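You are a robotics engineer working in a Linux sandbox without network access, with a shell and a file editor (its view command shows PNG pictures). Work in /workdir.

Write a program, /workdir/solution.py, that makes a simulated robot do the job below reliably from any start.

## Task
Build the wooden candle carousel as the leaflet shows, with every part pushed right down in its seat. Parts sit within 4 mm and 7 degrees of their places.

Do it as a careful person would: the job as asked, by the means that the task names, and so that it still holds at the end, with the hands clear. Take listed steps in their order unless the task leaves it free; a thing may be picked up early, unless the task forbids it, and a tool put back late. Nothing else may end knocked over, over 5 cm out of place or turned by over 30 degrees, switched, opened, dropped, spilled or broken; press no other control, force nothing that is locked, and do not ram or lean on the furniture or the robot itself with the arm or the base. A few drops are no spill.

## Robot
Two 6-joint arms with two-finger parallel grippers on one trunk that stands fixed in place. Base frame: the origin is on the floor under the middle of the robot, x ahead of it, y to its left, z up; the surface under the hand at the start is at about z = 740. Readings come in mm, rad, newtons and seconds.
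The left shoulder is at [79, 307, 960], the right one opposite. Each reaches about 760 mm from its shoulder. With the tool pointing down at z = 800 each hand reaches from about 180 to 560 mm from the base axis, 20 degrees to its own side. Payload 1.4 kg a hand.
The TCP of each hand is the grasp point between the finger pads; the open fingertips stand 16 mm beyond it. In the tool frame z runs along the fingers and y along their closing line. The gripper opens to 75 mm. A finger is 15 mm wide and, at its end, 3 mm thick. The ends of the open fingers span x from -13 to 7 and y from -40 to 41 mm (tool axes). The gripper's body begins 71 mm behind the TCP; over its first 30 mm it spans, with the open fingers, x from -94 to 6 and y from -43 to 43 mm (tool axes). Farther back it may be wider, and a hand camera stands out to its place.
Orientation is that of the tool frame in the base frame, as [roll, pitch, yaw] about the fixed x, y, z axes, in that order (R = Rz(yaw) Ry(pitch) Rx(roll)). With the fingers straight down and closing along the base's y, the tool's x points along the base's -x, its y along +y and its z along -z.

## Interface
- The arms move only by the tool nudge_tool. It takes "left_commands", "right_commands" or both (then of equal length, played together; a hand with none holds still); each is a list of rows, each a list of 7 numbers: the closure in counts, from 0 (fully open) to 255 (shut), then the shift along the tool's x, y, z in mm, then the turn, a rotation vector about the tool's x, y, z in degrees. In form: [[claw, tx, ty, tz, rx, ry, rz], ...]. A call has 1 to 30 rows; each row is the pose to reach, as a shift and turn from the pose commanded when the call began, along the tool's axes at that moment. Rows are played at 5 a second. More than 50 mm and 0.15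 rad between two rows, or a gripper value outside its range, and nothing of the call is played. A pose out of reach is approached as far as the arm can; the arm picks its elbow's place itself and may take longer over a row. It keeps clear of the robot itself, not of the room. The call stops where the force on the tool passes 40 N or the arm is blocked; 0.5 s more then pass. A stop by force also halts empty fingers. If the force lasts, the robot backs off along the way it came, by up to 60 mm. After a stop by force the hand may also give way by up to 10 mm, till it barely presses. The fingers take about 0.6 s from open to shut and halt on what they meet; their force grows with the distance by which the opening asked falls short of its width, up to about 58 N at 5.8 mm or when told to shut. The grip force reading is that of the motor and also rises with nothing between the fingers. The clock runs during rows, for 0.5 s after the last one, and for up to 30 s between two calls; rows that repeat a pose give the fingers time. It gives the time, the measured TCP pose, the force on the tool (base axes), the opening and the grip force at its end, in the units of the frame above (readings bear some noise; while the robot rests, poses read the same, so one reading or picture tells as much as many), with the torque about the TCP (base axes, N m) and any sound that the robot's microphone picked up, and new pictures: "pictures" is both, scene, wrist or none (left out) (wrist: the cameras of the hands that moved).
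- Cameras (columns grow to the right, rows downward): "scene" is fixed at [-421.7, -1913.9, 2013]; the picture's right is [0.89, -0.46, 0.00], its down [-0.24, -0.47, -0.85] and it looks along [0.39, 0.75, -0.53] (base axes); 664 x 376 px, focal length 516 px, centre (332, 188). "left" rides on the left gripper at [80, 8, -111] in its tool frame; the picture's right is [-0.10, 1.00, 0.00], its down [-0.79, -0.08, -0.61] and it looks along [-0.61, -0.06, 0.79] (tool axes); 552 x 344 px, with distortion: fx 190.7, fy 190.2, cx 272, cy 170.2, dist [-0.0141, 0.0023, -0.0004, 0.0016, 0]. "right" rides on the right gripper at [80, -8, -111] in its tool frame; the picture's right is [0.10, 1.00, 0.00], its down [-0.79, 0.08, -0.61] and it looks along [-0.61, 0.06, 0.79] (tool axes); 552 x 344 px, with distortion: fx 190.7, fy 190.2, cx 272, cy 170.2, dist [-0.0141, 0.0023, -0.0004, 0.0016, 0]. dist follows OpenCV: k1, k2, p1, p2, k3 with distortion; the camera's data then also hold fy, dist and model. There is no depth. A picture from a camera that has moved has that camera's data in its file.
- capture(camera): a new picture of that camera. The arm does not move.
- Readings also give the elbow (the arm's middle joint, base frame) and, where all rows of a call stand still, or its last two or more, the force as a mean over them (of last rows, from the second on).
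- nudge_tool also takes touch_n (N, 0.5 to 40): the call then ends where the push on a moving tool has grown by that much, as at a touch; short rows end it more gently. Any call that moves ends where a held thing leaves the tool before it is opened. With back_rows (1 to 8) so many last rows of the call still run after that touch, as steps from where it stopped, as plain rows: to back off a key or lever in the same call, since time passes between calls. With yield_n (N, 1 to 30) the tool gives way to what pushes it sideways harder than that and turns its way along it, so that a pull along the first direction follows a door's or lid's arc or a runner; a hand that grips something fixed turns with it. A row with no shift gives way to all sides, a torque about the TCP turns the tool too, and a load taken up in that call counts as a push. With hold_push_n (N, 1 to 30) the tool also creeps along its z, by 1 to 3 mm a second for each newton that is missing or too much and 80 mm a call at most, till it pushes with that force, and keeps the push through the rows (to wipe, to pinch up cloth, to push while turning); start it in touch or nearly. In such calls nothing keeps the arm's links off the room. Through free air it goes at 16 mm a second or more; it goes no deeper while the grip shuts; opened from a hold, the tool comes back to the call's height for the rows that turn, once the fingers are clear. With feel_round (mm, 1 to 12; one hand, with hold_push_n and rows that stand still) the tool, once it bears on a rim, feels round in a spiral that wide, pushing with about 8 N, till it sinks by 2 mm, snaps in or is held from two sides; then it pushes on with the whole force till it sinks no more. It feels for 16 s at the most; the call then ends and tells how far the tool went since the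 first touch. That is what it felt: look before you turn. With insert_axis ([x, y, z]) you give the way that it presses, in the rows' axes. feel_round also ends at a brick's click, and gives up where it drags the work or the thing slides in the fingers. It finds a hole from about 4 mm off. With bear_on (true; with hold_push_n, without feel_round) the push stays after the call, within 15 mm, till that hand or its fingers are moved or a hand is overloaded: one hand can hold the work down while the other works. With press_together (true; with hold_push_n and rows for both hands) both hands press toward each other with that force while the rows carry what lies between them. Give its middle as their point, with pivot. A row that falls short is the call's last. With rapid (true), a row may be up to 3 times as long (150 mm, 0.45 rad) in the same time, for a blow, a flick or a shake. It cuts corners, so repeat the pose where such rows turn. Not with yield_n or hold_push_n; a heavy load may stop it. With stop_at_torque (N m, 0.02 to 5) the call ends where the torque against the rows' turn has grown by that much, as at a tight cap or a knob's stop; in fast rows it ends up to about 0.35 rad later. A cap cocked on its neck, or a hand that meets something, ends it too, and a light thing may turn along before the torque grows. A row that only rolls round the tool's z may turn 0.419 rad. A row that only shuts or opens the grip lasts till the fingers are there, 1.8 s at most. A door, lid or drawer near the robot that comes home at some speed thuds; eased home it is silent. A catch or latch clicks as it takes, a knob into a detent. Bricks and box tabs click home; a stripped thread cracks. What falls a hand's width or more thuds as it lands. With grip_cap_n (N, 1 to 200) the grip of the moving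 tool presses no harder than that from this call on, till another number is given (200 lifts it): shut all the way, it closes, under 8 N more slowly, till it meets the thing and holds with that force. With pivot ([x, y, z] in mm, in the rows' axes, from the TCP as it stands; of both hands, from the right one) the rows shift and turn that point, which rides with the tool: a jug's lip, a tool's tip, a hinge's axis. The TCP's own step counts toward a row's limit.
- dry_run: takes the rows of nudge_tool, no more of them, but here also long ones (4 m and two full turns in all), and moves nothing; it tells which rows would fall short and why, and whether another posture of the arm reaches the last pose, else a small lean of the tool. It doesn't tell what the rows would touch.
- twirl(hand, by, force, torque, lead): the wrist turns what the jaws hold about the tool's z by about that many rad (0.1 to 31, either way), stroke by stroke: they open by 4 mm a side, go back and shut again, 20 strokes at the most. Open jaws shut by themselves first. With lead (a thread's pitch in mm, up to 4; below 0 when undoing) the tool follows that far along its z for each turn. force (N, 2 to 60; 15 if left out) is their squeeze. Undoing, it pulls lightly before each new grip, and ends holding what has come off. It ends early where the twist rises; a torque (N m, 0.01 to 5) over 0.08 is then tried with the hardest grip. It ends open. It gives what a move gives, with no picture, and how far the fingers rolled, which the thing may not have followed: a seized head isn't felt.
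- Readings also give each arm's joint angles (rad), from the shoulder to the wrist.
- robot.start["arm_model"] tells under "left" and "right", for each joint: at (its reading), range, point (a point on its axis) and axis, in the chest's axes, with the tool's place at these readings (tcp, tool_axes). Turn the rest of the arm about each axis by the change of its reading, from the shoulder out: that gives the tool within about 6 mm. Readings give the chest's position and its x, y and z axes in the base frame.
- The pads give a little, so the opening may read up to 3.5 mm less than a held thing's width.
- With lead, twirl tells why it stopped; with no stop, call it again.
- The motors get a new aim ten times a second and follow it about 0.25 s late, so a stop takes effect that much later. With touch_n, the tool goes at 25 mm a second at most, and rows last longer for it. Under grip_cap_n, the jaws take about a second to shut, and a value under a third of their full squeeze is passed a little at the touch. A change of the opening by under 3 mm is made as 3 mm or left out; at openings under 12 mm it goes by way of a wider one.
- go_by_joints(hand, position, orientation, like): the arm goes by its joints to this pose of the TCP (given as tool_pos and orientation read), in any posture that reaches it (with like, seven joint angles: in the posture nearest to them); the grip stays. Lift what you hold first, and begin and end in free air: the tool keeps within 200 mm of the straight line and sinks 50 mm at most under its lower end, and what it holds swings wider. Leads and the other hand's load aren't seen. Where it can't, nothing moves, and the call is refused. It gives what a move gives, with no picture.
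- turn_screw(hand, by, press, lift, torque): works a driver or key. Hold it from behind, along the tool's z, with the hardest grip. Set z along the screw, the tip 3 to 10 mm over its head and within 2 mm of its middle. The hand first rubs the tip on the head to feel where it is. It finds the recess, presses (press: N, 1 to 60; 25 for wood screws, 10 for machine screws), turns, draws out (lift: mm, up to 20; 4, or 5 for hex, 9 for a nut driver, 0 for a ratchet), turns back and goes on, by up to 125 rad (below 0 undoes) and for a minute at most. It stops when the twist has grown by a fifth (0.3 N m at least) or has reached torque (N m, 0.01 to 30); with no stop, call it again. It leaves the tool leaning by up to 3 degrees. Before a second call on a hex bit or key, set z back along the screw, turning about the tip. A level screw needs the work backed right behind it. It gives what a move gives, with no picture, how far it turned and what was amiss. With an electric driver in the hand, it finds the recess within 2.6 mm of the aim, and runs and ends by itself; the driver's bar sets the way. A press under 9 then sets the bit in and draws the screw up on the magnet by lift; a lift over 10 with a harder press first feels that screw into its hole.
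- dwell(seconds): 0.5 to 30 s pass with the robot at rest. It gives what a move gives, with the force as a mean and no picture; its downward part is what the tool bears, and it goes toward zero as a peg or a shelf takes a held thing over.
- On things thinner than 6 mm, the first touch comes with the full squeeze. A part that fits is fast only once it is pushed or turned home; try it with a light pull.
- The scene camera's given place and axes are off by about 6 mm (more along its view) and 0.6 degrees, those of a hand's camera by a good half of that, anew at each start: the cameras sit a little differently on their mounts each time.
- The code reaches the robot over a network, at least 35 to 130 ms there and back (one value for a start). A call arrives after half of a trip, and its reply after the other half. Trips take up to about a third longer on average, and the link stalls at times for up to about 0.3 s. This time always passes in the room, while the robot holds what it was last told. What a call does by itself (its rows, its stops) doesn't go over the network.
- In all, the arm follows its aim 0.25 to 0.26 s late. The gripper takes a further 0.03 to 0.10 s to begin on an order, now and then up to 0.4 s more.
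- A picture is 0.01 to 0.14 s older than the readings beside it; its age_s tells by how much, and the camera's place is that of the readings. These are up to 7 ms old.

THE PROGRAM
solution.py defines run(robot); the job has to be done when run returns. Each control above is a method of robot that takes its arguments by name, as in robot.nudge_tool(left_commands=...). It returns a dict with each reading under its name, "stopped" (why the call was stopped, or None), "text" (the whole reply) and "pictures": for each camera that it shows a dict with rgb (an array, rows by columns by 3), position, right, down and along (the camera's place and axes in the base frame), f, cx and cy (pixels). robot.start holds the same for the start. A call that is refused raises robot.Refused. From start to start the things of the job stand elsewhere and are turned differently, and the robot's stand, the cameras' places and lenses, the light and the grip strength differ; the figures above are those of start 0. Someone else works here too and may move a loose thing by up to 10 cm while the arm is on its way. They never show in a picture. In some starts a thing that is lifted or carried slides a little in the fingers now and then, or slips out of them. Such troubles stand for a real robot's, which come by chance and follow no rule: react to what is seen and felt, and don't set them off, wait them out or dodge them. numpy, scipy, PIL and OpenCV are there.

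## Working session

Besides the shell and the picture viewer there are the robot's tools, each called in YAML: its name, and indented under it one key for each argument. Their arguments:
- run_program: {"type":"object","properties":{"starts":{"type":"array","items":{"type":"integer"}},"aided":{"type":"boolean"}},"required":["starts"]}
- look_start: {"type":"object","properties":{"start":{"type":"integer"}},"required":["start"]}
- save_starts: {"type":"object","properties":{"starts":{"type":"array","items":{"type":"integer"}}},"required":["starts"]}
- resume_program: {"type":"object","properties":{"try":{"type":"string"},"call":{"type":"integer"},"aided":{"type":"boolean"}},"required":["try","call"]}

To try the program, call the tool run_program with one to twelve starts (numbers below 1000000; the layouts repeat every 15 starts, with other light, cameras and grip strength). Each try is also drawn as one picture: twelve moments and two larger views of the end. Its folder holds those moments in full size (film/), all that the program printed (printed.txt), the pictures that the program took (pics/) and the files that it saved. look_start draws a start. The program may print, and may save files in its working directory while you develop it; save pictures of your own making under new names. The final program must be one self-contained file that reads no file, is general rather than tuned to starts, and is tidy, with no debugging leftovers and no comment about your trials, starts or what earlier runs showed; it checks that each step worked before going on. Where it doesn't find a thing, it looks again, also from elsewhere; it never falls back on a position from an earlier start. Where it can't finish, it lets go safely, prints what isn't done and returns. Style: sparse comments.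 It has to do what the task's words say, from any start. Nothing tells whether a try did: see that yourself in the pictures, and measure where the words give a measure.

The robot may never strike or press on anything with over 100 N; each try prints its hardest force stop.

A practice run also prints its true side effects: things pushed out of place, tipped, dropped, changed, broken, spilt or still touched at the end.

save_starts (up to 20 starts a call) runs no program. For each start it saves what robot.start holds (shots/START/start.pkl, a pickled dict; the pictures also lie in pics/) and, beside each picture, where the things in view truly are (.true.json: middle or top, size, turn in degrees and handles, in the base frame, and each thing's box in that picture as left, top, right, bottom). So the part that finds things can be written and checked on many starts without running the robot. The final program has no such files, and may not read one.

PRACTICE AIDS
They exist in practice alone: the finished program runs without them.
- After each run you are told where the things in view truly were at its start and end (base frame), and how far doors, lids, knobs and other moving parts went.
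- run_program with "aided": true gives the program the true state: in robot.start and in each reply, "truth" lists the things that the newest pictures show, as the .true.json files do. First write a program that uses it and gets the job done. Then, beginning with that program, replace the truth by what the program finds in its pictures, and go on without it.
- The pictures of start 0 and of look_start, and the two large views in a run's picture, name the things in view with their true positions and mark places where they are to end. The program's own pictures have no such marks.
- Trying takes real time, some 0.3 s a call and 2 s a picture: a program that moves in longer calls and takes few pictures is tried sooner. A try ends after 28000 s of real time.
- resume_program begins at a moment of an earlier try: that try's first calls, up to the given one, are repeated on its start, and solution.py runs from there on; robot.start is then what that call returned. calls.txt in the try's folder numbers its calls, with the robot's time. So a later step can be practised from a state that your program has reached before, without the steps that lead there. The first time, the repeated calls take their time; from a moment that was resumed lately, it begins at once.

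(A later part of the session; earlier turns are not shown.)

```bash
cd /workdir; ls; wc -l src/*.py dev/*.py; cat src/00_head.py src/05_shape.py src/10_arm.py src/12_motion.py
```

```text
dev
pics
runs
shots
solution.py
src
start0
v
    96 src/00_head.py
   181 src/05_shape.py
   125 src/10_arm.py
   149 src/12_motion.py
    68 src/15_parts.py
   138 src/20_view.py
    99 src/30_calib.py
   132 src/35_fit.py
   153 src/40_world.py
   151 src/45_room.py
   141 src/50_grasps.py
    96 src/55_plan.py
    30 src/60_survey.py
   231 src/62_find.py
    73 src/64_move.py
   158 src/66_look.py
   146 src/70_handle.py
   244 src/75_seat.py
   178 src/80_job.py
    13 dev/an1.py
    31 dev/an2.py
    51 dev/an3.py
    63 dev/an4.py
    59 dev/an5.py
    79 dev/an6.py
    13 dev/an7.py
    12 dev/an8.py
    21 dev/cam.py
    12 dev/cl.py
    56 dev/closeups.py
    70 dev/dims.py
    29 dev/fake.py
     6 dev/fake2.py
    15 dev/hand1.py
    41 dev/kin.py
    15 dev/ld.py
    28 dev/lib0.py
    46 dev/lib1.py
   222 dev/lib2.py
    19 dev/maps.py
    26 dev/mk7.py
    12 dev/mont.py
    13 dev/plot.py
     8 dev/r0.py
    21 dev/r1.py
    21 dev/rect.py
   118 dev/sfm.py
    10 dev/sh.py
    19 dev/sv.py
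     9 dev/t_board.py
    11 dev/t_cal.py
    21 dev/t_find.py
    11 dev/t_holds.py
    15 dev/t_plan.py
    13 dev/t_plan2.py
    15 dev/top.py
    13 dev/topv.py
    12 dev/truths.py
    17 dev/vis.py
    15 dev/x_trees.py
  3890 total
"""Builds the candle carousel: spindle, turntable, trees, pillars, candles, crossbar, hub, vanes."""
import collections
import contextlib
import copy
import functools
import itertools

import cv2
import numpy as np
from scipy import ndimage
from scipy.linalg import block_diag
from scipy.spatial import ConvexHull, cKDTree
from scipy.spatial.transform import Rotation

UP = np.array([0.0, 0.0, 1.0])
EX, EY = np.eye(3)[:2]
ORIGIN = np.zeros(3)
DEG = np.pi / 180
TABLE = 740.0
SIDES = ("left", "right")
RANDOM = np.random.default_rng(0)


# ---------------------------------------------------------------- geometry

def unit(v):
    v = np.asarray(v, float)
    return v / np.maximum(np.linalg.norm(v, axis=-1, keepdims=True), 1e-12)


def norm(v):
    return np.sqrt((np.asarray(v, float) ** 2).sum(-1))


def skew(v):
    m = np.zeros(v.shape[:-1] + (3, 3))
    m[..., 2, 1], m[..., 0, 2], m[..., 1, 0] = v[..., 0], v[..., 1], v[..., 2]
    return m - m.swapaxes(-1, -2)


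def rotation(v):
    v = np.asarray(v, float)
    a = np.maximum(norm(v), 1e-12)[..., None, None]
    k = skew(v) / a
    return np.eye(3) + np.sin(a) * k + (1 - np.cos(a)) * (k @ k)


def rotvec(R):
    return Rotation.from_matrix(R.reshape(-1, 3, 3)).as_rotvec().reshape(R.shape[:-1])


def pose(p=(0, 0, 0), R=np.eye(3)):
    p = np.asarray(p, float)
    T = np.zeros(np.broadcast_shapes(p.shape[:-1], R.shape[:-2]) + (4, 4))
    T[..., :3, :3], T[..., :3, 3], T[..., 3, 3] = R, p, 1
    return T


def turn(axis, angle):
    return pose(R=rotation(np.multiply.outer(angle, axis)))


def inv(T):
    Rt = T[..., :3, :3].swapaxes(-1, -2)
    return pose(-(Rt @ T[..., :3, 3:])[..., 0], Rt)


def apply(T, P):
    P = np.asarray(P, float)
    if P.ndim == 1:
        return T[..., :3, :3] @ P + T[..., :3, 3]
    return P @ T[..., :3, :3].swapaxes(-1, -2) + T[..., None, :3, 3]


def moved(T, twist):
    """T shifted and turned about its own origin, along the outer axes."""
    return pose(T[..., :3, 3] + twist[..., :3], rotation(twist[..., 3:]) @ T[..., :3, :3])


def offset(T, origin):
    return np.concatenate([T[..., :3, 3] - origin[..., :3, 3],
                           rotvec(T[..., :3, :3] @ origin[..., :3, :3].swapaxes(-1, -2))], -1)


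def shifted(T, d):
    return pose(d) @ T


def wrap(a):
    return (a + np.pi) % (2 * np.pi) - np.pi


def aimed(heading, tilt):
    """Tool orientation with level jaws, the fingers leaning by tilt toward heading."""
    return turn(UP, heading) @ turn(EY, np.pi - np.asarray(tilt))



# ---------------------------------------------------------------- shapes

WOOD, RED, GREEN, WHITE, BLACK = range(5)
FAR = 30.0


def ring(radius, spacing):
    a = np.linspace(0, 2 * np.pi, max(int(2 * np.pi * radius / spacing), 8), endpoint=False)
    return np.c_[np.cos(a), np.sin(a), 0 * a]


def between(a, b, spacing):
    n = int(norm(np.subtract(b, a)) / spacing) + 1
    return np.add(a, np.outer((np.arange(n) + 0.5) / n, np.subtract(b, a)))


def table_of(*columns):
    n = max(len(c) for c in columns if np.ndim(c) == 2)
    return np.hstack([np.broadcast_to(c, (n, np.shape(c)[-1] if np.ndim(c) else 1)) for c in columns])


class Round:
    """A convex turned solid, given by its (radius, height) pairs from below.

    Rows of edges: place, direction, the two faces' normals, colour, is it a hole's rim.
    Rows of flanks: place on the axis, radius, normal (outward, upward), colour.
    """

    def __init__(self, profile, colour=WOOD, at=(0, 0)):
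        outline = np.array([(0, profile[0][1]), *profile, (0, profile[-1][1])], float)
        normals = unit(np.diff(outline, axis=0)[:, ::-1] * [1, -1])
        at, widest = np.array([*at, 0.0]), outline[:, 0].max()
        spacing, around = 1.5 + widest / 30, ring(1, 2 * np.arccos(widest / (widest + 0.2)))
        self.planes, self.edges, self.flanks, self.surface = [], [], [], []
        for k, (a, b) in enumerate(itertools.pairwise(outline)):
            n, before = normals[k], normals[k - 1]
            sides = (around if abs(n[0]) > 1e-6 else around[:1]) * n[0] + UP * n[1]
            self.planes.append(table_of(sides, -(sides @ at + n @ a)[:, None]))
            self.surface += [at + ring(r, 3) * r + UP * z for r, z in between(a, b, 3)]
            if k:
                out = ring(a[0], spacing)
                self.edges.append(table_of(at + out * a[0] + UP * a[1], np.cross(UP, out),
                                           out * before[0] + UP * before[1], out * n[0] + UP * n[1], colour, 0))
            if abs(n[0]) > 1e-6:
                r, z = between(a, b, spacing).T
                self.flanks.append(table_of(at + np.outer(z, UP), r[:, None], n, colour))
        self.corners = np.concatenate([at + around * r + UP * z for r, z in profile])


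class Block:
    """The convex hull of some corners."""

    def __init__(self, corners, colour=WOOD):
        self.corners = np.array(corners, float)
        hull = ConvexHull(self.corners)
        self.planes, self.edges, self.flanks, self.surface = [np.unique(hull.equations.round(4), axis=0)], [], [], []
        for f, (corner, normal) in enumerate(zip(self.corners[hull.simplices], hull.equations[:, :3])):
            for k, g in enumerate(hull.neighbors[f]):
                a, b, other = corner[k - 1], corner[k - 2], hull.equations[g, :3]
                if g > f and normal @ other < 0.999:
                    self.edges.append(table_of(between(a, b, 1.5 + norm(b - a) / 80), unit(b - a), normal, other, colour, 0))
                    self.surface.append(between(a, b, 3))
            self.surface += [between(corner[0] + t * (corner[1] - corner[0]), corner[0] + t * (corner[2] - corner[0]), 4)
                             for t in between([0], [1], 4 / norm(corner - corner[0]).max())[:, 0]]


def box(x, y, z, colour=WOOD):
    return Block(list(itertools.product(x, y, z)), colour)


def round_hole(centre, radius, colour=WOOD):
    out = ring(radius, 1.2)
    return table_of(centre + out * radius, np.cross(UP, out), UP, -out, colour, 1)


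def square_hole(seat, width, colour=WOOD):
    sides = [(seat @ turn(UP, k * np.pi / 2))[:3, :3].T for k in range(4)]
    return np.concatenate([table_of(seat[:3, 3] + between(x - y, x + y, 2.4 / width) * width / 2, y, UP, -x, colour, 1)
                           for x, y, _ in sides])


def thinned(P, spacing):
    cells = np.floor(P / spacing).astype(np.int64) @ [1, 1 << 20, 1 << 40]
    return P[np.unique(cells, return_index=True)[1]]


class Shape:
    """A union of convex solids, with the rims of its holes."""

    def __init__(self, solids, holes=()):
        self.solids = [np.concatenate(s.planes).astype(np.float32) for s in solids]
        self.hulls = [s.corners for s in solids]
        self.corners = np.concatenate(self.hulls)
        self.middle = (self.corners.min(0) + self.corners.max(0)) / 2
        self.radius = norm(self.corners - self.middle).max()
        self.flanks = np.concatenate([np.zeros((0, 7))] + [f for s in solids for f in s.flanks])
        edges = np.concatenate([e for s in solids for e in s.edges] + list(holes))
        self.edges = edges[self.distance(edges[:, :3]) > -0.4]
        surface = np.concatenate([p for s in solids for p in s.surface] + [self.corners])
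        self.surface = thinned(surface[self.distance(surface) > -0.4], 2.5)

    def distance(self, P):
        """How far P lies outside, at the least."""
        flat = np.ascontiguousarray(P.reshape(-1, 3).T, np.float32)
        return np.min([(s[:, :3] @ flat + s[:, 3:]).max(0) for s in self.solids], 0).reshape(P.shape[:-1])

    def field(self):
        cell = max(1.0, self.radius / 50)
        low = self.corners.min(0) - FAR
        axes = [np.arange(a, b + cell, cell) for a, b in zip(low, self.corners.max(0) + FAR)]
        slices = [self.distance(np.stack(np.meshgrid(x, *axes[1:], indexing="ij"), -1)[0]) for x in axes[0]]
        return low.astype(np.float32), cell, np.minimum(slices, FAR).astype(np.float16)

    def gap(self, P):
        """The same from a table, and no farther than FAR."""
        low, cell, values = self.field
        k = ((P - low) * np.float32(1 / cell) + np.float32(0.5)).astype(np.int32)
        return values.ravel()[np.ravel_multi_index(np.moveaxis(k, -1, 0), values.shape, mode="clip")]

    def hides(self, eye, P, margin=-0.4):
        """Whether the shape, grown by margin, lies between the eye and P."""
        hidden = np.zeros(len(P), bool)
        d = P - eye
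        t = np.clip(d @ (self.middle - eye) / (d * d).sum(1), 0, 1)
        near = np.nonzero(norm(eye + d * t[:, None] - self.middle) < self.radius + margin + 1)[0]
        d = np.ascontiguousarray(d[near].T, np.float32)
        for s in self.solids if len(near) else ():
            slope = s[:, :3] @ d
            cross = (margin - s[:, 3] - s[:, :3] @ eye).astype(np.float32)[:, None] / np.where(slope == 0, 1e-9, slope)
            hidden[near] |= np.where(slope < 0, cross, 0).max(0, initial=0) < np.where(slope >= 0, cross, 1).min(0, initial=1)
        return hidden

    def outline(self, eye):
        """Edges as seen from eye: place, direction, outward, colour, kind (0 outline, 1 hole's rim, 2 crease)."""
        e = self.edges
        first, second = (((eye - e[:, :3]) * e[:, k:k + 3]).sum(1) > 0 for k in (6, 9))
        rim = e[:, 13] > 0
        crease = first & second & ~rim & ((e[:, 6:9] * e[:, 9:12]).sum(1) < 0.6)
        keep = np.where(rim, first, (first != second) | crease)
        rows = [np.c_[e[:, :6], np.where(rim[:, None], e[:, 9:12], e[:, 6:9] + e[:, 9:12]), e[:, 12], rim + 2 * crease][keep]]
        f = self.flanks
        to_eye = eye - f[:, :3]
        cosine = (f[:, 3] - f[:, 5] / f[:, 4] * to_eye[:, 2]) / np.maximum(norm(to_eye[:, :2]), 1e-6)
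        f, to_eye, cosine = (a[abs(cosine) < 0.98] for a in (f, to_eye, cosine))
        for side in (-1, 1):
            a = np.arctan2(to_eye[:, 1], to_eye[:, 0]) + side * np.arccos(cosine)
            out = np.c_[np.cos(a), np.sin(a), 0 * a]
            rows.append(np.c_[f[:, :3] + out * f[:, 3:4], UP * f[:, 4:5] - out * f[:, 5:6],
                              out * f[:, 4:5] + UP * f[:, 5:6], f[:, 6], 0 * a])
        return np.concatenate(rows)


def wedge(*sections):
    """A piece of the finger: sections of (z, least x, thickness), its pad in the plane y = 0."""
    return Block([(x, y, z) for z, back, thick in sections for x in (back, 6.5) for y in (0, thick)], BLACK)


FINGER = Shape([wedge((16, -5, 2.5), (2, -13, 3.5), (-18, -32, 7.5)),
                wedge((-18, -32, 7.5), (-44, -58, 19), (-55, -74, 25), (-71, -74, 25)),
                wedge((-55, -74, 25), (-60, -95, 25), (-71, -95, 25))])
PALM = Shape([box((-95, 6.5), (-43, 43), (-92, -62), BLACK), box((-97, -60), (-25, 25), (-111, -90), BLACK),
              Round([(30, -205), (30, -90)], BLACK, (-45, 0))])
CAMERA = Shape([Block([(x, y, z) for x, z in ((82, -105), (101, -124), (86, -137), (67, -120)) for y in (-22, 22)], BLACK),
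                box((-20, 70), (-12, 12), (-129, -119), BLACK)])


def hand_bodies(T, opening):
    """Shapes and places of the two fingers, the palm and the camera."""
    half = pose([0, opening / 2, 0])
    return [(FINGER, T @ half), (FINGER, T @ np.diag([1, -1, 1, 1]) @ half), (PALM, T), (CAMERA, T)]


def hides(bodies, eye, P, margin):
    hidden = np.zeros(len(P), bool)
    for shape, T in bodies:
        back = inv(T)
        hidden |= shape.hides(apply(back, eye), apply(back, P), margin)
    return hidden

# ---------------------------------------------------------------- arm

JOINTS = [0, 1, 3, 4, 5, 6]
# Errors of an arm: joint zeros, sag per N m, play by last motion, play by load, the arm's mounting,
# link lengths, the camera's mounting, its lens, and what is left over in the present posture.
ZERO, SAG, PLAY, LOAD, STAND, LINK, MOUNT, LENS, REST = (
    slice(a, b) for a, b in itertools.pairwise((0, 6, 12, 18, 24, 30, 33, 39, 42, 48)))
ERRORS = 48
ERROR_MEAN = np.zeros(ERRORS)
ERROR_MEAN[SAG] = 0, 7e-4, 4e-4, 5e-3, 6e-3, 5e-3
ERROR_MEAN[PLAY] = 2.7e-3, 6e-4, 1e-4, 1e-4, 1.2e-3, 8e-4
ERROR_MEAN[LOAD] = 0, 5e-4, 0, 1e-3, 1e-3, 1e-3
ERROR_SPREAD = np.r_[0.015, 0.012, 0.012, 0.04, 0.04, 0.04, 1e-6, 2e-4, 5e-4, 2e-3, 3e-3, 2e-3, [4e-4] * 6,
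                     1e-6, 1e-3, 1e-6, [1e-3] * 3, 4, 4, 4, 0.012, 0.012, 1e-6, [2e-3] * 3,
                     [2.5] * 3, [0.004] * 3, 0.006, 0.6, 0.6, [0.3] * 3, [1.2e-3] * 3]


class Chain:
    """Kinematics of one arm, with the errors between its motors and its hand."""

    def __init__(self, start, side):
        model, chest = start["arm_model"][side], np.array(start["chest position"])
        self.side, self.sign = side, 1 if side == "left" else -1
        self.at = np.array(model["at"])[JOINTS]
        self.low, self.high = np.array(model["range"])[JOINTS].T
        self.points = np.array(model["point"])[JOINTS] + chest
        self.axes = unit(np.array(model["axis"])[JOINTS])
        self.tool = pose(np.array(model["tcp"]) + chest,
                         Rotation.from_matrix(np.array(model["tool_axes"]).T).as_matrix())
        roll = self.tool[:3, 2]
        wrist = self.points[5] + roll * ((self.points[4] - self.points[5]) @ roll)
        self.wrist = apply(inv(self.tool), wrist)
        self.reach0 = norm((self.points[1] - self.points[0])[:2])
        self.links = norm(np.diff([*self.points[1:4], wrist], axis=0))
        self.plain0 = self.plain_angles(self.tool)[0]
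        self.sense = np.sign(np.diag(self.plain_angles(self.fk(self.at + 0.01 * np.eye(6)))[0] - self.plain0))
        along = unit([-0.6095, -0.0600 * self.sign, 0.7906])
        right = unit(np.cross([-0.7868, -0.0770 * self.sign, -0.6123], along))
        self.mount0 = pose([80, 8.2 * self.sign, -111], np.array([right, np.cross(along, right), along]).T)
        self.error, self.cast = ERROR_MEAN.copy(), np.ones(3)

    def frames(self, q):
        q = np.asarray(q, float)
        R = rotation((q - self.at)[..., None] * self.axes)
        steps = pose(self.points - (R @ self.points[..., None])[..., 0], R)
        for j in range(1, 6):
            steps[..., j, :, :] = steps[..., j - 1, :, :] @ steps[..., j, :, :]
        points = (steps[..., :3, :3] @ self.points[..., None])[..., 0] + steps[..., :3, 3]
        axes = (steps[..., :3, :3] @ self.axes[..., None])[..., 0]
        return points, axes, steps[..., 5, :, :] @ self.tool

    def fk(self, q):
        return self.frames(q)[2]

    def jacobian(self, q, point=None):
        points, axes, T = self.frames(q)
        return np.c_[np.cross(axes, (T[:3, 3] if point is None else point) - points), axes].T

    def plain_angles(self, T):
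        w = apply(T, self.wrist) - [*self.points[0, :2], self.points[1, 2]]
        azimuth = np.arctan2(w[..., 1], w[..., 0])
        R = rotation(np.multiply.outer(-azimuth, UP)) @ T[..., :3, :3]
        pitch = np.arctan2(R[..., 0, 2], -R[..., 2, 2])
        a, b, c = self.links
        r = np.hypot(w[..., 0], w[..., 1]) - self.reach0 - c * np.sin(pitch)
        z = w[..., 2] + c * np.cos(pitch)
        bend = (r * r + z * z - a * a - b * b) / (2 * a * b)
        elbow = np.arccos(np.clip(bend, -1, 1))
        upper = np.arctan2(z, r) + np.arctan2(b * np.sin(elbow), a + b * np.cos(elbow))
        angles = [azimuth, upper, elbow, pitch - upper + elbow, np.arcsin(np.clip(R[..., 1, 2], -1, 1)),
                  np.arctan2(R[..., 1, 0], R[..., 1, 1])]
        return np.stack(angles, -1), bend

    def ik(self, T):
        """Joint angles, and the least room (rad) that they leave to a limit; below 0 is out of reach."""
        angles, bend = self.plain_angles(T)
        q = self.at + self.sense * (angles - self.plain0)
        room = np.minimum(q - self.low, self.high - q).min(-1)
        return q, np.minimum(room, np.where(bend < 1, 0.5 * (angles[..., 2] - 0.2), 0.9 - bend))

    def weight_torque(self, q):
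        P, axes, T = self.frames(q)
        masses = [(P[..., 1, :] + P[..., 2, :]) / 2, (P[..., 2, :] + P[..., 3, :]) / 2,
                  (P[..., 3, :] + P[..., 4, :]) / 2, P[..., 5, :], apply(T, [-35.0, 0, -100])]
        torque = 0
        for k, (centre, kg) in enumerate(zip(masses, (1.3, 1.0, 0.45, 0.4, 0.8))):
            moment = (np.cross(centre[..., None, :] - P, -UP) * axes).sum(-1)
            torque = torque + 9.81e-3 * kg * moment * (np.arange(6) <= k + 1)
        return torque

    def hand(self, q, play=0, error=None, load=0):
        """Where the tool truly is at these motor angles."""
        e = self.error if error is None else error
        torque = self.weight_torque(q) + load
        P, _, T = self.frames(q + e[..., ZERO] + e[..., SAG] * torque + e[..., PLAY] * play
                              + e[..., LOAD] * np.tanh(torque / 0.1))
        T = shifted(T, (np.diff(P[..., 1:5, :], axis=-2) * e[..., LINK, None]).sum(-2))
        stand = pose(self.points[0])
        return moved(moved(stand, e[..., STAND]) @ inv(stand) @ T, e[..., REST])

    def mount(self, error=None):
        return moved(self.mount0, (self.error if error is None else error)[..., MOUNT])

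    def solve(self, T, rounds=1):
        """Motor angles that truly bring the tool to T, and their room."""
        q, room = self.ik(T)
        for _ in range(rounds):
            q, room = self.ik(T @ inv(self.hand(q)) @ self.fk(q))
        return q, room

    def error_jacobian(self, q, play, camera):
        e = self.error + np.r_[np.zeros((1, ERRORS)), 1e-5 * np.eye(ERRORS)]
        T = self.hand(q, play, e) @ (self.mount(e) if camera else np.eye(4))
        return offset(T[1:], T[0]).T / 1e-5

    def motor_angles(self, reading):
        """Joint readings, refined by the finer reading of the tool's place."""
        q = np.array(reading[self.side + "_joint angles"])[JOINTS]
        T = pose(reading[self.side + "_tool_pos"],
                 Rotation.from_euler("xyz", reading[self.side + "_orientation"]).as_matrix())
        w = np.r_[[1 / 0.08] * 3, [1 / 4e-4] * 3]
        J = self.jacobian(q) * w[:, None]
        return q + np.linalg.solve(J.T @ J + np.eye(6) / 4e-4 ** 2, J.T @ (w * offset(T, self.fk(q))))


# The joints are springs with friction: N mm per rad, and how far they trail their aim.
STIFFNESS = np.array([80, 80, 80, 10, 10, 10]) * 1e3
DRAG = np.array([4.2, 14.5, 8, 10, 6.5, 6.5]) * 1e-3
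STEP_SPREAD = np.array([1.5, 3.5, 3.5, 3.3, 2.3, 3]) * 1e-3
OPEN = 75.0


class Stopped(Exception):
    pass


class Arm(Chain):
    """Moves one arm by its joints."""

    def __init__(self, robot, side):
        super().__init__(robot.start, side)
        self.robot, self.other, self.claw = robot, None, 0
        self.q = self.aim = self.motor_angles(robot.start)
        self.play, self.bias, self.load = np.zeros(6), np.zeros(6), np.zeros(6)
        self.read(robot.start)

    @property
    def place(self):
        return self.hand(self.q, self.play, load=self.load)

    def read(self, reply):
        q = self.motor_angles(reply)
        if abs(q - self.q).max() > 8e-4:
            lag = q - self.aim - self.bias
            self.q, self.play = q, np.tanh(lag / 0.002)
            self.load = (lag - np.clip(lag, -1.5 * DRAG, 1.5 * DRAG)) * STIFFNESS / 1000
        self.opening, self.reply = reply[self.side + "_grip_width"], reply

    def send(self, aims, claws=None, **options):
        claws = np.broadcast_to(self.claw if claws is None else claws, len(aims))
        steps = [self.path(pair, 44) for pair in itertools.pairwise([self.aim, *aims])]
        aims, claws = np.concatenate(steps), np.repeat(claws, [len(s) for s in steps])
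        for k in range(0, len(aims), 30):
            T = inv(self.fk(self.aim)) @ self.fk(aims[k:k + 30])
            rows = np.c_[claws[k:k + 30], T[:, :3, 3], rotvec(T[:, :3, :3]) / DEG]
            reply = self.robot.nudge_tool(**{self.side + "_commands": rows.tolist()}, **options)
            self.aim, self.claw = aims[k:k + 30][-1], claws[k:k + 30][-1]
            self.read(reply)
            self.other.read(reply)
            if reply["stopped"]:
                self.aim = self.q
                raise Stopped(reply["stopped"])

    def lead(self, Q):
        """Aims that make the joints follow Q in spite of their friction."""
        at, sense, aims = self.q, np.zeros(6), []
        for q in Q:
            go = abs(q - at) > 1.5e-3
            at, sense = np.where(go, q, at), np.where(go, np.sign(q - at), sense)
            aims.append(q + sense * DRAG - self.bias)
        return np.array(aims), sense

    def follow(self, Q, push=None, claws=None, **options):
        """Goes along motor angles, a row each. push is the force (N) on a point that each row adds."""
        aims, sense = self.lead(Q)
        if push is not None:
            extra = np.array([self.jacobian(q, p)[:3].T @ f / STIFFNESS for q, p, f in zip(Q, *push)])
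            aims = aims + extra * next((s for s in (1, 0.8, 0.6, 0.4, 0.2) if self.allows(aims + s * extra)), 0)
        self.send(aims, claws, **options)
        return sense

    def allows(self, Q):
        T = self.fk(Q)
        return self.ik(T)[1].min() > 0.003 and CHEST.distance(apply(T, BODY_TIPS)).min() > 2

    def path(self, corners, step):
        """Rows through these motor angles."""
        rows = []
        for a, b in itertools.pairwise(corners):
            T = self.fk(np.linspace(a, b, 21))
            d = offset(T[1:], T[:-1])
            count = int(20 * max(norm(d[:, :3]).max() / step, norm(d[:, 3:]).max() / min(0.13, step / 300))) + 1
            rows += list(np.linspace(a, b, count + 1)[1:])
        return rows

    def line(self, T, step):
        """Motor angles along the straight way to T."""
        start = self.place
        d = offset(T, start)
        count = int(max(norm(d[:3]) / step, norm(d[3:]) / min(0.1, step / 100))) + 1
        Q, slack = self.solve(moved(start, np.linspace(0, 1, count + 1)[1:, None] * d), 2)
        if slack.min() < -0.01:
            raise Stopped("out of reach")
        return list(Q)

    def move(self, Q, **options):
        """Goes through free air, and learns from where it ends how the joints lie off their aims."""
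        start = self.q
        sense = self.follow([*Q, Q[-1]], **options)
        if abs(self.q - Q[-1]).max() > 0.1:
            raise Stopped("the arm fell short")
        sure = (abs(Q[-1] - start) > 0.02) & (sense == np.sign(Q[-1] - start))
        self.bias = self.bias + 0.25 * sure * np.clip(self.q - Q[-1], -0.01, 0.01)

    def step(self, change):
        """Moves some joints a little, while friction holds the others."""
        self.send([self.q + change + np.sign(change) * DRAG - self.bias] * 2)

    def home_in(self, point, target, height, tolerance):
        """Brings a point of the tool to where the shoulder alone would lower it, by about height, onto target."""
        for _ in range(9):
            p = apply(self.place, point)
            J = self.jacobian(self.q, p)[:3]
            level = (J - np.outer(J[:, 1], J[2] / J[2, 1]))[:2].T
            levers = norm(level) + 1e-6
            pairs = [list(pair) for pair in itertools.combinations((0, 2, 3, 4), 2)]
            joints = [1] + min(pairs, key=lambda k: (STEP_SPREAD[k] * levers[k] + 40 / levers[k]).sum()
                               / (abs(np.linalg.det(unit(level[k]))) + 1e-6))
            change = np.zeros(6)
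            change[joints] = np.linalg.solve(J[:, joints], target - p)
            miss, sink = change * levers, -change[1] * J[2, 1]
            change[abs(miss) < tolerance] = 0
            if abs(sink - height) > 1.2 + 0.3 * height:
                change[1] = (height - sink) / J[2, 1]
            if not change.any():
                break
            self.step(change)
        return norm(miss)

    def lower(self, point, height, rows):
        """Brings a point of the tool to this height by the shoulder alone, so that friction holds the other joints."""
        p = apply(self.place, point)
        change = (height - p[2]) / self.jacobian(self.q, p)[2, 1]
        self.send(self.q - self.bias + np.outer(np.r_[np.arange(rows) + 1, rows] / rows * change + np.sign(change) * DRAG[1], np.eye(6)[1]))

    def relax(self):
        self.send([self.q - self.bias] * 2)

    def sync(self):
        """Makes the robot's aim the pose that the arm is in."""
        q, T = self.q, self.fk(self.q)
        with contextlib.suppress(self.robot.Refused):
            self.read(self.robot.go_by_joints(hand=self.side, position=T[:3, 3].tolist(),
                                              orientation=Rotation.from_matrix(T[:3, :3]).as_euler("xyz").tolist()))
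            self.aim = q

    def grip(self, opening, force=None, rows=1):
        claw = 255 * (1 - np.clip(opening, 0, OPEN) / OPEN)
        self.send([self.aim] * rows, claw, **({} if force is None else {"grip_cap_n": force}))

    def view(self):
        picture = self.robot.capture(camera=self.side)["pictures"][self.side]
        return View(picture, self, self.q, self.play, self.opening)
```

```bash
cd /workdir; cat src/15_parts.py src/20_view.py src/30_calib.py 
```

```text
# ---------------------------------------------------------------- the kit

def slab(x, y, height, corner):
    cuts = (0, corner), (0.3 * corner, 0.3 * corner), (corner, 0)
    return Block([(sx * (x - a), sy * (y - b), z) for sx in (-1, 1) for sy in (-1, 1) for a, b in cuts for z in (0, height)])


def spokes(count, radius, z):
    return [turn(UP, 2 * np.pi * k / count) @ pose([radius, 0, z]) for k in range(count)]


def beads(z):
    """The turned ring between two necks of a pillar."""
    return [Round([(9, z - 6), (7, z - 3)]), Round([(7, z - 3), (9, z), (7, z + 3)]), Round([(7, z + 3), (8.7, z + 8)])]


class Part(Shape):
    """A shape of the kit. It looks the same in so many turns about z (0 for a round one)."""

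    def __init__(self, name, turns, solids, holes=()):
        super().__init__(solids, holes)
        self.name, self.turns = name, turns


CUPS = [pose([x, y, 30.5]) for x in (-49.5, 49.5) for y in (-58, 58)]
PILLAR_HOLES, TREE_HOLES, VANE_HOLES = spokes(2, 78, 20), spokes(3, 34, 8.5), spokes(6, 21, 14.7)
BOARD_HOLES = [pose([48 * k - 120, -13, 24]) for k in range(6)]
BLADE = pose([0, 0, 7.35]) @ turn(EX, 30 * DEG)

BASE = Part("base", 2, [Round([(98, 0), (98, 20)]), Round([(8.9, 20), (8.9, 35.5)])]
            + [Round([(10, 20), (10, 30.5)], at=c[:2, 3]) for c in CUPS],
            [round_hole([0, 0, 35.5], 4.2)] + [round_hole(h[:3, 3], 6) for h in PILLAR_HOLES]
            + [round_hole(c[:3, 3], 7.4) for c in CUPS])
SPINDLE = Part("spindle", 0, [Round([(3.9, 0), (3.9, 186), (2.7, 189)]), Round([(8.9, 34.7), (8.9, 38.8)])])
TURNTABLE = Part("turntable", 3, [Round([(50, 0), (50, 8.5)], WHITE), Round([(11.9, 8.5), (11.9, 27)])],
                 [round_hole([0, 0, 27], 4.2)] + [round_hole(h[:3, 3], 3.4, WHITE) for h in TREE_HOLES])
TREE = Part("tree", 0, [Round([(3.15, 0), (3.15, 8)]), Round([(7.7, 8), (7.7, 13)]), Round([(13, 13), (8, 28.5)], GREEN),
                        Round([(10.6, 28.5), (5.4, 43.7)], GREEN), Round([(7.7, 43.7), (1, 62)], GREEN)])
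PILLAR = Part("pillar", 0, [Round([(5.6, 0), (5.6, 14)]), Round([(9, 14), (9, 24)]), *beads(30), Round([(8.7, 38), (8.7, 110)]),
                            *beads(116), Round([(8.9, 124), (8.9, 134.4)]), Round([(4.9, 134.4), (4.9, 149), (3.6, 151)])])
CANDLE = Part("candle", 0, [Round([(6.85, 0), (6.85, 62), (2.5, 69)], RED)])
CROSSBAR = Part("crossbar", 2, [slab(92, 12, 14, 8)],
                [round_hole([x, 0, 14], r) for x, r in ((-78, 5.3), (0, 4.75), (78, 5.3))])
HUB = Part("hub", 6, [Round([(29, 0), (29, 14.7)], RED), Round([(9, 14.7), (9, 23.7), (4.9, 28)]),
                      Round([(4.9, 28), (6.9, 33.4), (3.7, 39)])], [square_hole(h, 8, RED) for h in VANE_HOLES])
VANE = Part("vane", 1, [box((-3.75, 3.75), (-3.75, 3.75), (-14, 0)), box((-3.75, 45.7), (-4.73, 4.73), (0, 12.7)),
                        Block(apply(BLADE, [(x, s * w, z) for x, w in ((30, 8.1), (84.2, 20.2), (90.2, 13.2))
                                            for s in (-1, 1) for z in (-1.5, 1.5)]))])
BOARD = Part("board", 1, [slab(146, 31, 24, 3)], [square_hole(h, 8.5) for h in BOARD_HOLES])
RACK = Part("rack", 1, [slab(126, 52, 24, 3)], [round_hole([x, -30, 24], 3.5) for x in (-52, 0, 52)])
STORED = {SPINDLE: (RACK, [pose([0, y, 4]) for y in (-30, 30)]),
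          PILLAR: (RACK, [pose([x, y, 10]) for x in (-52, 52) for y in (-30, 30)]),
          CANDLE: (RACK, [pose([x, y, 4]) for x in (-104, 104) for y in (-30, 30)]),
          VANE: (BOARD, [turn(UP, a) @ h @ pose(UP * 1.7) @ turn(UP, b * DEG)
                         for h in BOARD_HOLES for a in (0, np.pi) for b in (-90, 90)])}
KIT = {BASE: 1, RACK: 1, BOARD: 1, SPINDLE: 1, PILLAR: 2, CANDLE: 4, TURNTABLE: 1, HUB: 1, TREE: 3, CROSSBAR: 1, VANE: 6}


def resting(part, up, above=0.0):
    """The part on the table, with this one of its directions upward."""
    up = unit(up)
    T = pose(R=rotation(unit(np.cross(up, UP) + 1e-9 * EX) * np.arccos(up[2]))) @ pose(-part.middle)
    return shifted(T, UP * (TABLE + above - apply(T, part.corners)[:, 2].min()))


ON_BLADE, ON_SIDE = np.array([-0.213, -0.489, 0.846]), np.array([0.139, -0.988, 0.069])
LYING = {TREE: (1, 0, -0.14), CANDLE: EX, PILLAR: EX, SPINDLE: (1, 0, 0.035)}

# ---------------------------------------------------------------- pictures

def ramp(x, low, high):
    return np.clip((x - low) / (high - low), 0, 1)


def sample(image, uv, how=cv2.INTER_LINEAR):
    shape = uv.shape[:-1]
    flat = uv.reshape(-1, 2).astype(np.float32)
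    grid = np.resize(flat, (len(flat) // 512 + 1, 512, 2))
    out = cv2.remap(image, grid, None, how, borderMode=cv2.BORDER_REPLICATE)
    return out.reshape((-1,) + image.shape[2:])[:len(flat)].reshape(shape + image.shape[2:])


def edges(rgb, contrast):
    """Strength and doubled direction of the edges, as two numbers a pixel."""
    image = cv2.GaussianBlur(rgb.astype(np.float32), (0, 0), 0.6)
    gx, gy = (cv2.Scharr(image, -1, *d, scale=1 / 32) for d in ((1, 0), (0, 1)))
    xx, yy, xy, light = (cv2.transform(a, np.ones((1, 3))) for a in (gx * gx, gy * gy, gx * gy, image))
    return np.dstack([xx - yy, 2 * xy]) / (xx + yy + (contrast * (light / 3 + 60)) ** 2)[..., None]


class View:
    """A hand camera's picture with the arm's state."""

    def __init__(self, picture, chain, q, play, opening):
        self.chain, self.q, self.play, self.opening = chain, q, play, opening
        self.rgb = np.asarray(picture["rgb"])
        self.lens = np.array([picture["f"], picture.get("fy", picture["f"]), picture["cx"], picture["cy"]])
        self.dist = np.array(picture.get("dist", np.zeros(5)), float)
        self.rest = chain.error[REST].copy()
        self.update()

    def update(self):
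        e = self.chain.error.copy()
        e[REST] = self.rest
        self.hand = self.chain.hand(self.q, self.play, e)
        self.camera = self.hand @ self.chain.mount()
        self.eye = self.camera[:3, 3]
        self.focal, self.centre = self.lens[:2] * (1 + e[LENS][0]), self.lens[2:] + e[LENS][1:]

    def jacobian(self):
        """The camera's shift, turn and lens by the arm's errors."""
        return np.r_[self.chain.error_jacobian(self.q, self.play, True), np.eye(ERRORS)[LENS]]

    def project(self, P):
        X = (P - self.eye) @ self.camera[:3, :3]
        z = np.maximum(X[..., 2], 1e-3)
        x, y = np.clip(X[..., 0] / z, -9, 9), np.clip(X[..., 1] / z, -9, 9)
        k1, k2, p1, p2 = self.dist[:4]
        r2 = np.minimum(x * x + y * y, 6)
        g = 1 + r2 * (k1 + r2 * k2)
        return np.stack([x * g + 2 * p1 * x * y + p2 * (r2 + 2 * x * x),
                         y * g + 2 * p2 * x * y + p1 * (r2 + 2 * y * y)], -1) * self.focal + self.centre

    def rays(self, uv):
        flat = ((np.asarray(uv, float) - self.centre) / self.focal).reshape(-1, 1, 2)
        xy = cv2.undistortPoints(flat, np.eye(3), self.dist).reshape(-1, 2)
        return unit(np.c_[xy, np.ones(len(xy))]) @ self.camera[:3, :3].T

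    def on_plane(self, uv, z):
        d = self.rays(uv)
        return self.eye + d * ((z - self.eye[2]) / np.minimum(d[:, 2], -0.02))[:, None]

    def inside(self, uv, margin=2):
        size = np.array(self.rgb.shape[1::-1]) - 1
        return ((uv > margin) & (uv < size - margin)).all(-1)

    def slopes(self, P, normal):
        """How the picture of P moves along normal with P, and with the camera's shift, turn and lens."""
        uv = self.project(P)
        g = np.stack([((self.project(P + 0.01 * e) - uv) * normal).sum(-1) / 0.01 for e in np.eye(3)], -1)
        return g, np.c_[-g, np.cross(g, P - self.eye), ((uv - self.centre) * normal).sum(-1), normal]

    def hand_bodies(self):
        return hand_bodies(self.hand, self.opening)[:3]

    def clear_of_hand(self):
        uv = np.stack(np.meshgrid(np.arange(0, self.rgb.shape[1], 4), np.arange(0, self.rgb.shape[0], 4)), -1)
        hidden = hides(self.hand_bodies(), self.eye, self.eye + 300 * self.rays(uv.reshape(-1, 2)), 3)
        mask = cv2.resize((~hidden).reshape(uv.shape[:2]).astype(np.uint8), self.rgb.shape[1::-1])
        return cv2.erode(mask, np.ones((11, 11)))

    def covered(self, bodies):
        mask = np.zeros(self.rgb.shape[:2], np.uint8)
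        for shape, T in bodies:
            for corners in shape.hulls:
                P = apply(T, corners)
                if ((P - self.eye) @ self.camera[:3, 2]).min() > 20:
                    cv2.fillConvexPoly(mask, cv2.convexHull(self.project(P).round().astype(np.int32)), 1)
        return mask

    def sight(self, P):
        """How well the view shows these points: 0 where it doesn't, more from nearby and from above."""
        uv, d = self.project(P), self.eye - P
        return self.inside(uv, 6) * sample(self.clear_of_hand, uv) * (0.3 + unit(d)[..., 2].clip(0)) * (300 / norm(d)) ** 2

    def colours(self):
        """How much each pixel looks like wood, red, green, white and bare table."""
        image = cv2.GaussianBlur(self.rgb.astype(np.float32), (0, 0), 0.7)
        uv = np.stack(np.meshgrid(np.arange(4, image.shape[1], 8), np.arange(4, image.shape[0], 8)), -1)
        ground, seen = self.on_plane(uv.reshape(-1, 2), TABLE), sample(image, uv)
        plain = (abs(ground[:, 0] - 430) < 330) & ~hides(self.hand_bodies(), self.eye, ground, 3)
        plain = plain.reshape(uv.shape[:2]) & (np.ptp(seen / self.chain.cast, axis=2) < 0.09 * (seen.mean(2) + 10))
        table = np.clip(np.median(seen[plain], 0), 30, 170) if plain.sum() > 20 else 90 * self.chain.cast
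        level = shine = seen.mean(2) / table.mean()
        for limit in (9, 1.35, 1.2, 1.15, 1.15):
            weight = (plain & (level < limit * shine)).astype(np.float32)
            shine = ((cv2.GaussianBlur(level * weight, (0, 0), 5) + 0.01) / (cv2.GaussianBlur(weight, (0, 0), 5) + 0.01))
        r, g, b = np.moveaxis((image + 6) / (table + 6), -1, 0)
        light = (r + g + b) / 3
        red = ramp((r - 2 * g + b) / light, 0.25, 0.6) * ramp((r - g) / light, 0.25, 0.5)
        green = ramp((g - np.maximum(r, b)) / light, 0.06, 0.2)
        bright = ramp(light / cv2.resize(np.clip(shine, 0.9, 1.9), light.shape[::-1]), 1.35, 1.7)
        bright = np.maximum(bright, ramp(image.min(2), 215, 245))
        warm = ramp((r - b) / light, 0.1, 0.26)
        wood = np.maximum(warm * (1 - red) * (1 - green) * ramp((g - b) / light, -0.02, 0.06), bright * 0.8)
        white = bright * (1 - ramp((r - b) / light, 0.2, 0.4))
        bare = (1 - ramp(np.maximum(abs(r - b), abs(g - (r + b) / 2)) / light, 0.08, 0.22)) * (1 - bright)
        return (np.dstack([wood, red, green, white, bare]) * 255).astype(np.uint8)

    @functools.lru_cache(20)
    def edge_map(self, blur):
        if not blur:
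            return edges(self.rgb, 0.1)
        return cv2.GaussianBlur(self.edge_map(0), (0, 0), blur) * np.hypot(1, 0.7 * blur)


def colour_cast(views):
    """The colour of the table in front of the robot, at a brightness of 1."""
    P = np.stack(np.meshgrid(np.arange(220, 660, 20), np.arange(-300, 320, 20), TABLE), -1).reshape(-1, 3)
    seen = np.concatenate([sample(view.rgb, view.project(P))[view.sight(P) > 0] for view in views]) + 1.0
    tints = seen / seen.mean(1, keepdims=True)
    off = norm(tints - np.median(tints, 0))
    return tints[off < np.median(off)].mean(0)

# ---------------------------------------------------------------- calibration

def features(view):
    """SIFT features of the picture and of its view from above: pixels, descriptors, is it bare table."""
    grey = np.log(view.rgb.mean(2, dtype=np.float32) + 8)
    free = view.clear_of_hand
    smooth = cv2.GaussianBlur(view.rgb.astype(np.float32), (0, 0), 1.5)
    tint = (smooth.max(2) - smooth.min(2)) / (smooth.max(2) + 10)
    bare = cv2.erode((tint < 0.2).astype(np.uint8), np.ones((15, 15)))
    ground = np.stack(np.meshgrid(np.arange(120, 900, 1.3), np.arange(-480, 480, 1.3) + view.eye[1], TABLE), -1)[:, :, 0]
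    upright = np.stack(np.meshgrid(np.arange(0, grey.shape[1] - 1, 0.6), np.arange(0, grey.shape[0] - 1, 0.6)), -1)
    found = []
    for grid in (upright, view.project(ground)):
        grid = grid.astype(np.float32)
        image = sample(grey, grid)
        detail = cv2.GaussianBlur(image, (0, 0), 1.0) - cv2.GaussianBlur(image, (0, 0), 10)
        detail /= np.sqrt(cv2.GaussianBlur(detail ** 2, (0, 0), 10) + 0.02 ** 2)
        mask = sample(free, grid) * view.inside(grid, 5)
        keys, marks = cv2.SIFT_create(1500, contrastThreshold=0.03).detectAndCompute(
            np.clip(128 + 50 * detail, 0, 255).astype(np.uint8), mask.astype(np.uint8))
        if len(keys) < 5:
            found.append(None)
            continue
        uv = sample(grid, np.array([k.pt for k in keys]) - 0.25).astype(float)
        found.append((uv, np.sqrt(marks / marks.sum(1, keepdims=True)), sample(bare, uv) > 0))
    return found


def matches(views):
    found = [features(v) for v in views]
    pairs = []
    for i, j in itertools.combinations(range(len(views)), 2):
        rows = []
        for a, b in zip(found[i], found[j]):
            if a and b:
                alike = a[1] @ b[1].T
                best, each = alike.argmax(1), np.arange(len(alike))
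                mutual, first = alike.argmax(0)[best] == each, 1 - alike[each, best]
                alike[each, best] = 0
                k = np.nonzero(mutual & (first < 0.6 * (1 - alike.max(1))))[0]
                rows.append(np.c_[a[0][k], b[0][best[k]], a[2][k] & b[2][best[k]]])
        if rows and sum(map(len, rows)) >= 12:
            pairs.append((i, j, np.concatenate(rows)))
    return pairs


def pair_terms(a, b, rows, scale):
    """Robust normal equations that two views' common points give for the two cameras."""
    da, db, gap = a.rays(rows[:, :2]), b.rays(rows[:, 2:4]), b.eye - a.eye
    c = (da * db).sum(1)
    sa = np.clip((da @ gap - c * (db @ gap)) / np.maximum(1 - c * c, 1e-4), 100, 1200)
    sb = np.clip((c * (da @ gap) - db @ gap) / np.maximum(1 - c * c, 1e-4), 100, 1200)
    P = (a.eye + da * sa[:, None] + b.eye + db * sb[:, None]) / 2
    by_point, by_camera, r = np.zeros((len(P), 4, 3)), np.zeros((len(P), 4, 18)), np.zeros((len(P), 4))
    for k, v in enumerate((a, b)):
        r[:, 2 * k:2 * k + 2] = v.project(P) - rows[:, 2 * k:2 * k + 2]
        for m in range(2):
            by_point[:, 2 * k + m], by_camera[:, 2 * k + m, 9 * k:9 * k + 9] = v.slopes(P, np.eye(2)[[m] * len(P)])
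    U, S, Vt = np.linalg.svd(by_point)
    across = U[:, :, 3]
    upward = np.einsum("nik,nk->ni", U[:, :, :3], Vt[:, :, 2] / np.maximum(S, 1e-4))
    spread = norm(upward)
    miss = (across * r).sum(1)
    high = (P[:, 2] - TABLE - (upward * r).sum(1)) / spread
    weight = (1 + (miss / scale) ** 2) ** -2 * (sa > 100) * (sb > 100)
    flat = weight * (1 + (high / scale) ** 2) ** -2 * rows[:, 4] * (P[:, 0] < 680) * (abs(P[:, 2] - TABLE) < 40 * scale)
    J = np.r_[np.einsum("ni,nij->nj", across, by_camera), -np.einsum("ni,nij->nj", upward / spread[:, None], by_camera)]
    w = np.r_[weight, flat] / 0.6 ** 2
    return J.T @ (J * w[:, None]), J.T @ (w * np.r_[miss, high])


def calibrate(chains, views):
    """Fits both arms' errors to the points that the views have in common. Gives their covariance."""
    pairs = matches(views)
    n = 2 * ERRORS + 6 * len(views)
    prior = np.r_[ERROR_SPREAD, ERROR_SPREAD, np.tile(ERROR_SPREAD[REST], len(views))] ** -2.0
    for scale in (40, 25, 16, 10, 6, 4, 3, 2, 1.5, 1.2, 1.2, 1.2):
        H, g, M = np.zeros((9 * len(views),) * 2), np.zeros(9 * len(views)), np.zeros((9 * len(views), n))
        for i, j, rows in pairs:
            k = np.r_[9 * i:9 * i + 9, 9 * j:9 * j + 9]
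            Hk, gk = pair_terms(views[i], views[j], rows, scale)
            H[np.ix_(k, k)] += Hk
            g[k] += gk
        for i, v in enumerate(views):
            J, first = v.jacobian(), SIDES.index(v.chain.side) * ERRORS
            M[9 * i:9 * i + 9, first:first + REST.start] = J[:, :REST.start]
            M[9 * i:9 * i + 9, 2 * ERRORS + 6 * i:2 * ERRORS + 6 * i + 6] = J[:, REST]
        now = np.concatenate([c.error - ERROR_MEAN for c in chains] + [v.rest for v in views])
        unit_scale = prior ** -0.5
        covariance = np.linalg.inv((M * unit_scale).T @ H @ (M * unit_scale) + np.eye(n)) * np.outer(unit_scale, unit_scale)
        step = -covariance @ (M.T @ g + prior * now)
        for chain, d in zip(chains, step[:2 * ERRORS].reshape(2, -1)):
            chain.error += d
        for v, d in zip(views, step[2 * ERRORS:].reshape(-1, 6)):
            v.rest += d
            v.update()
    return covariance[:2 * ERRORS, :2 * ERRORS]
```

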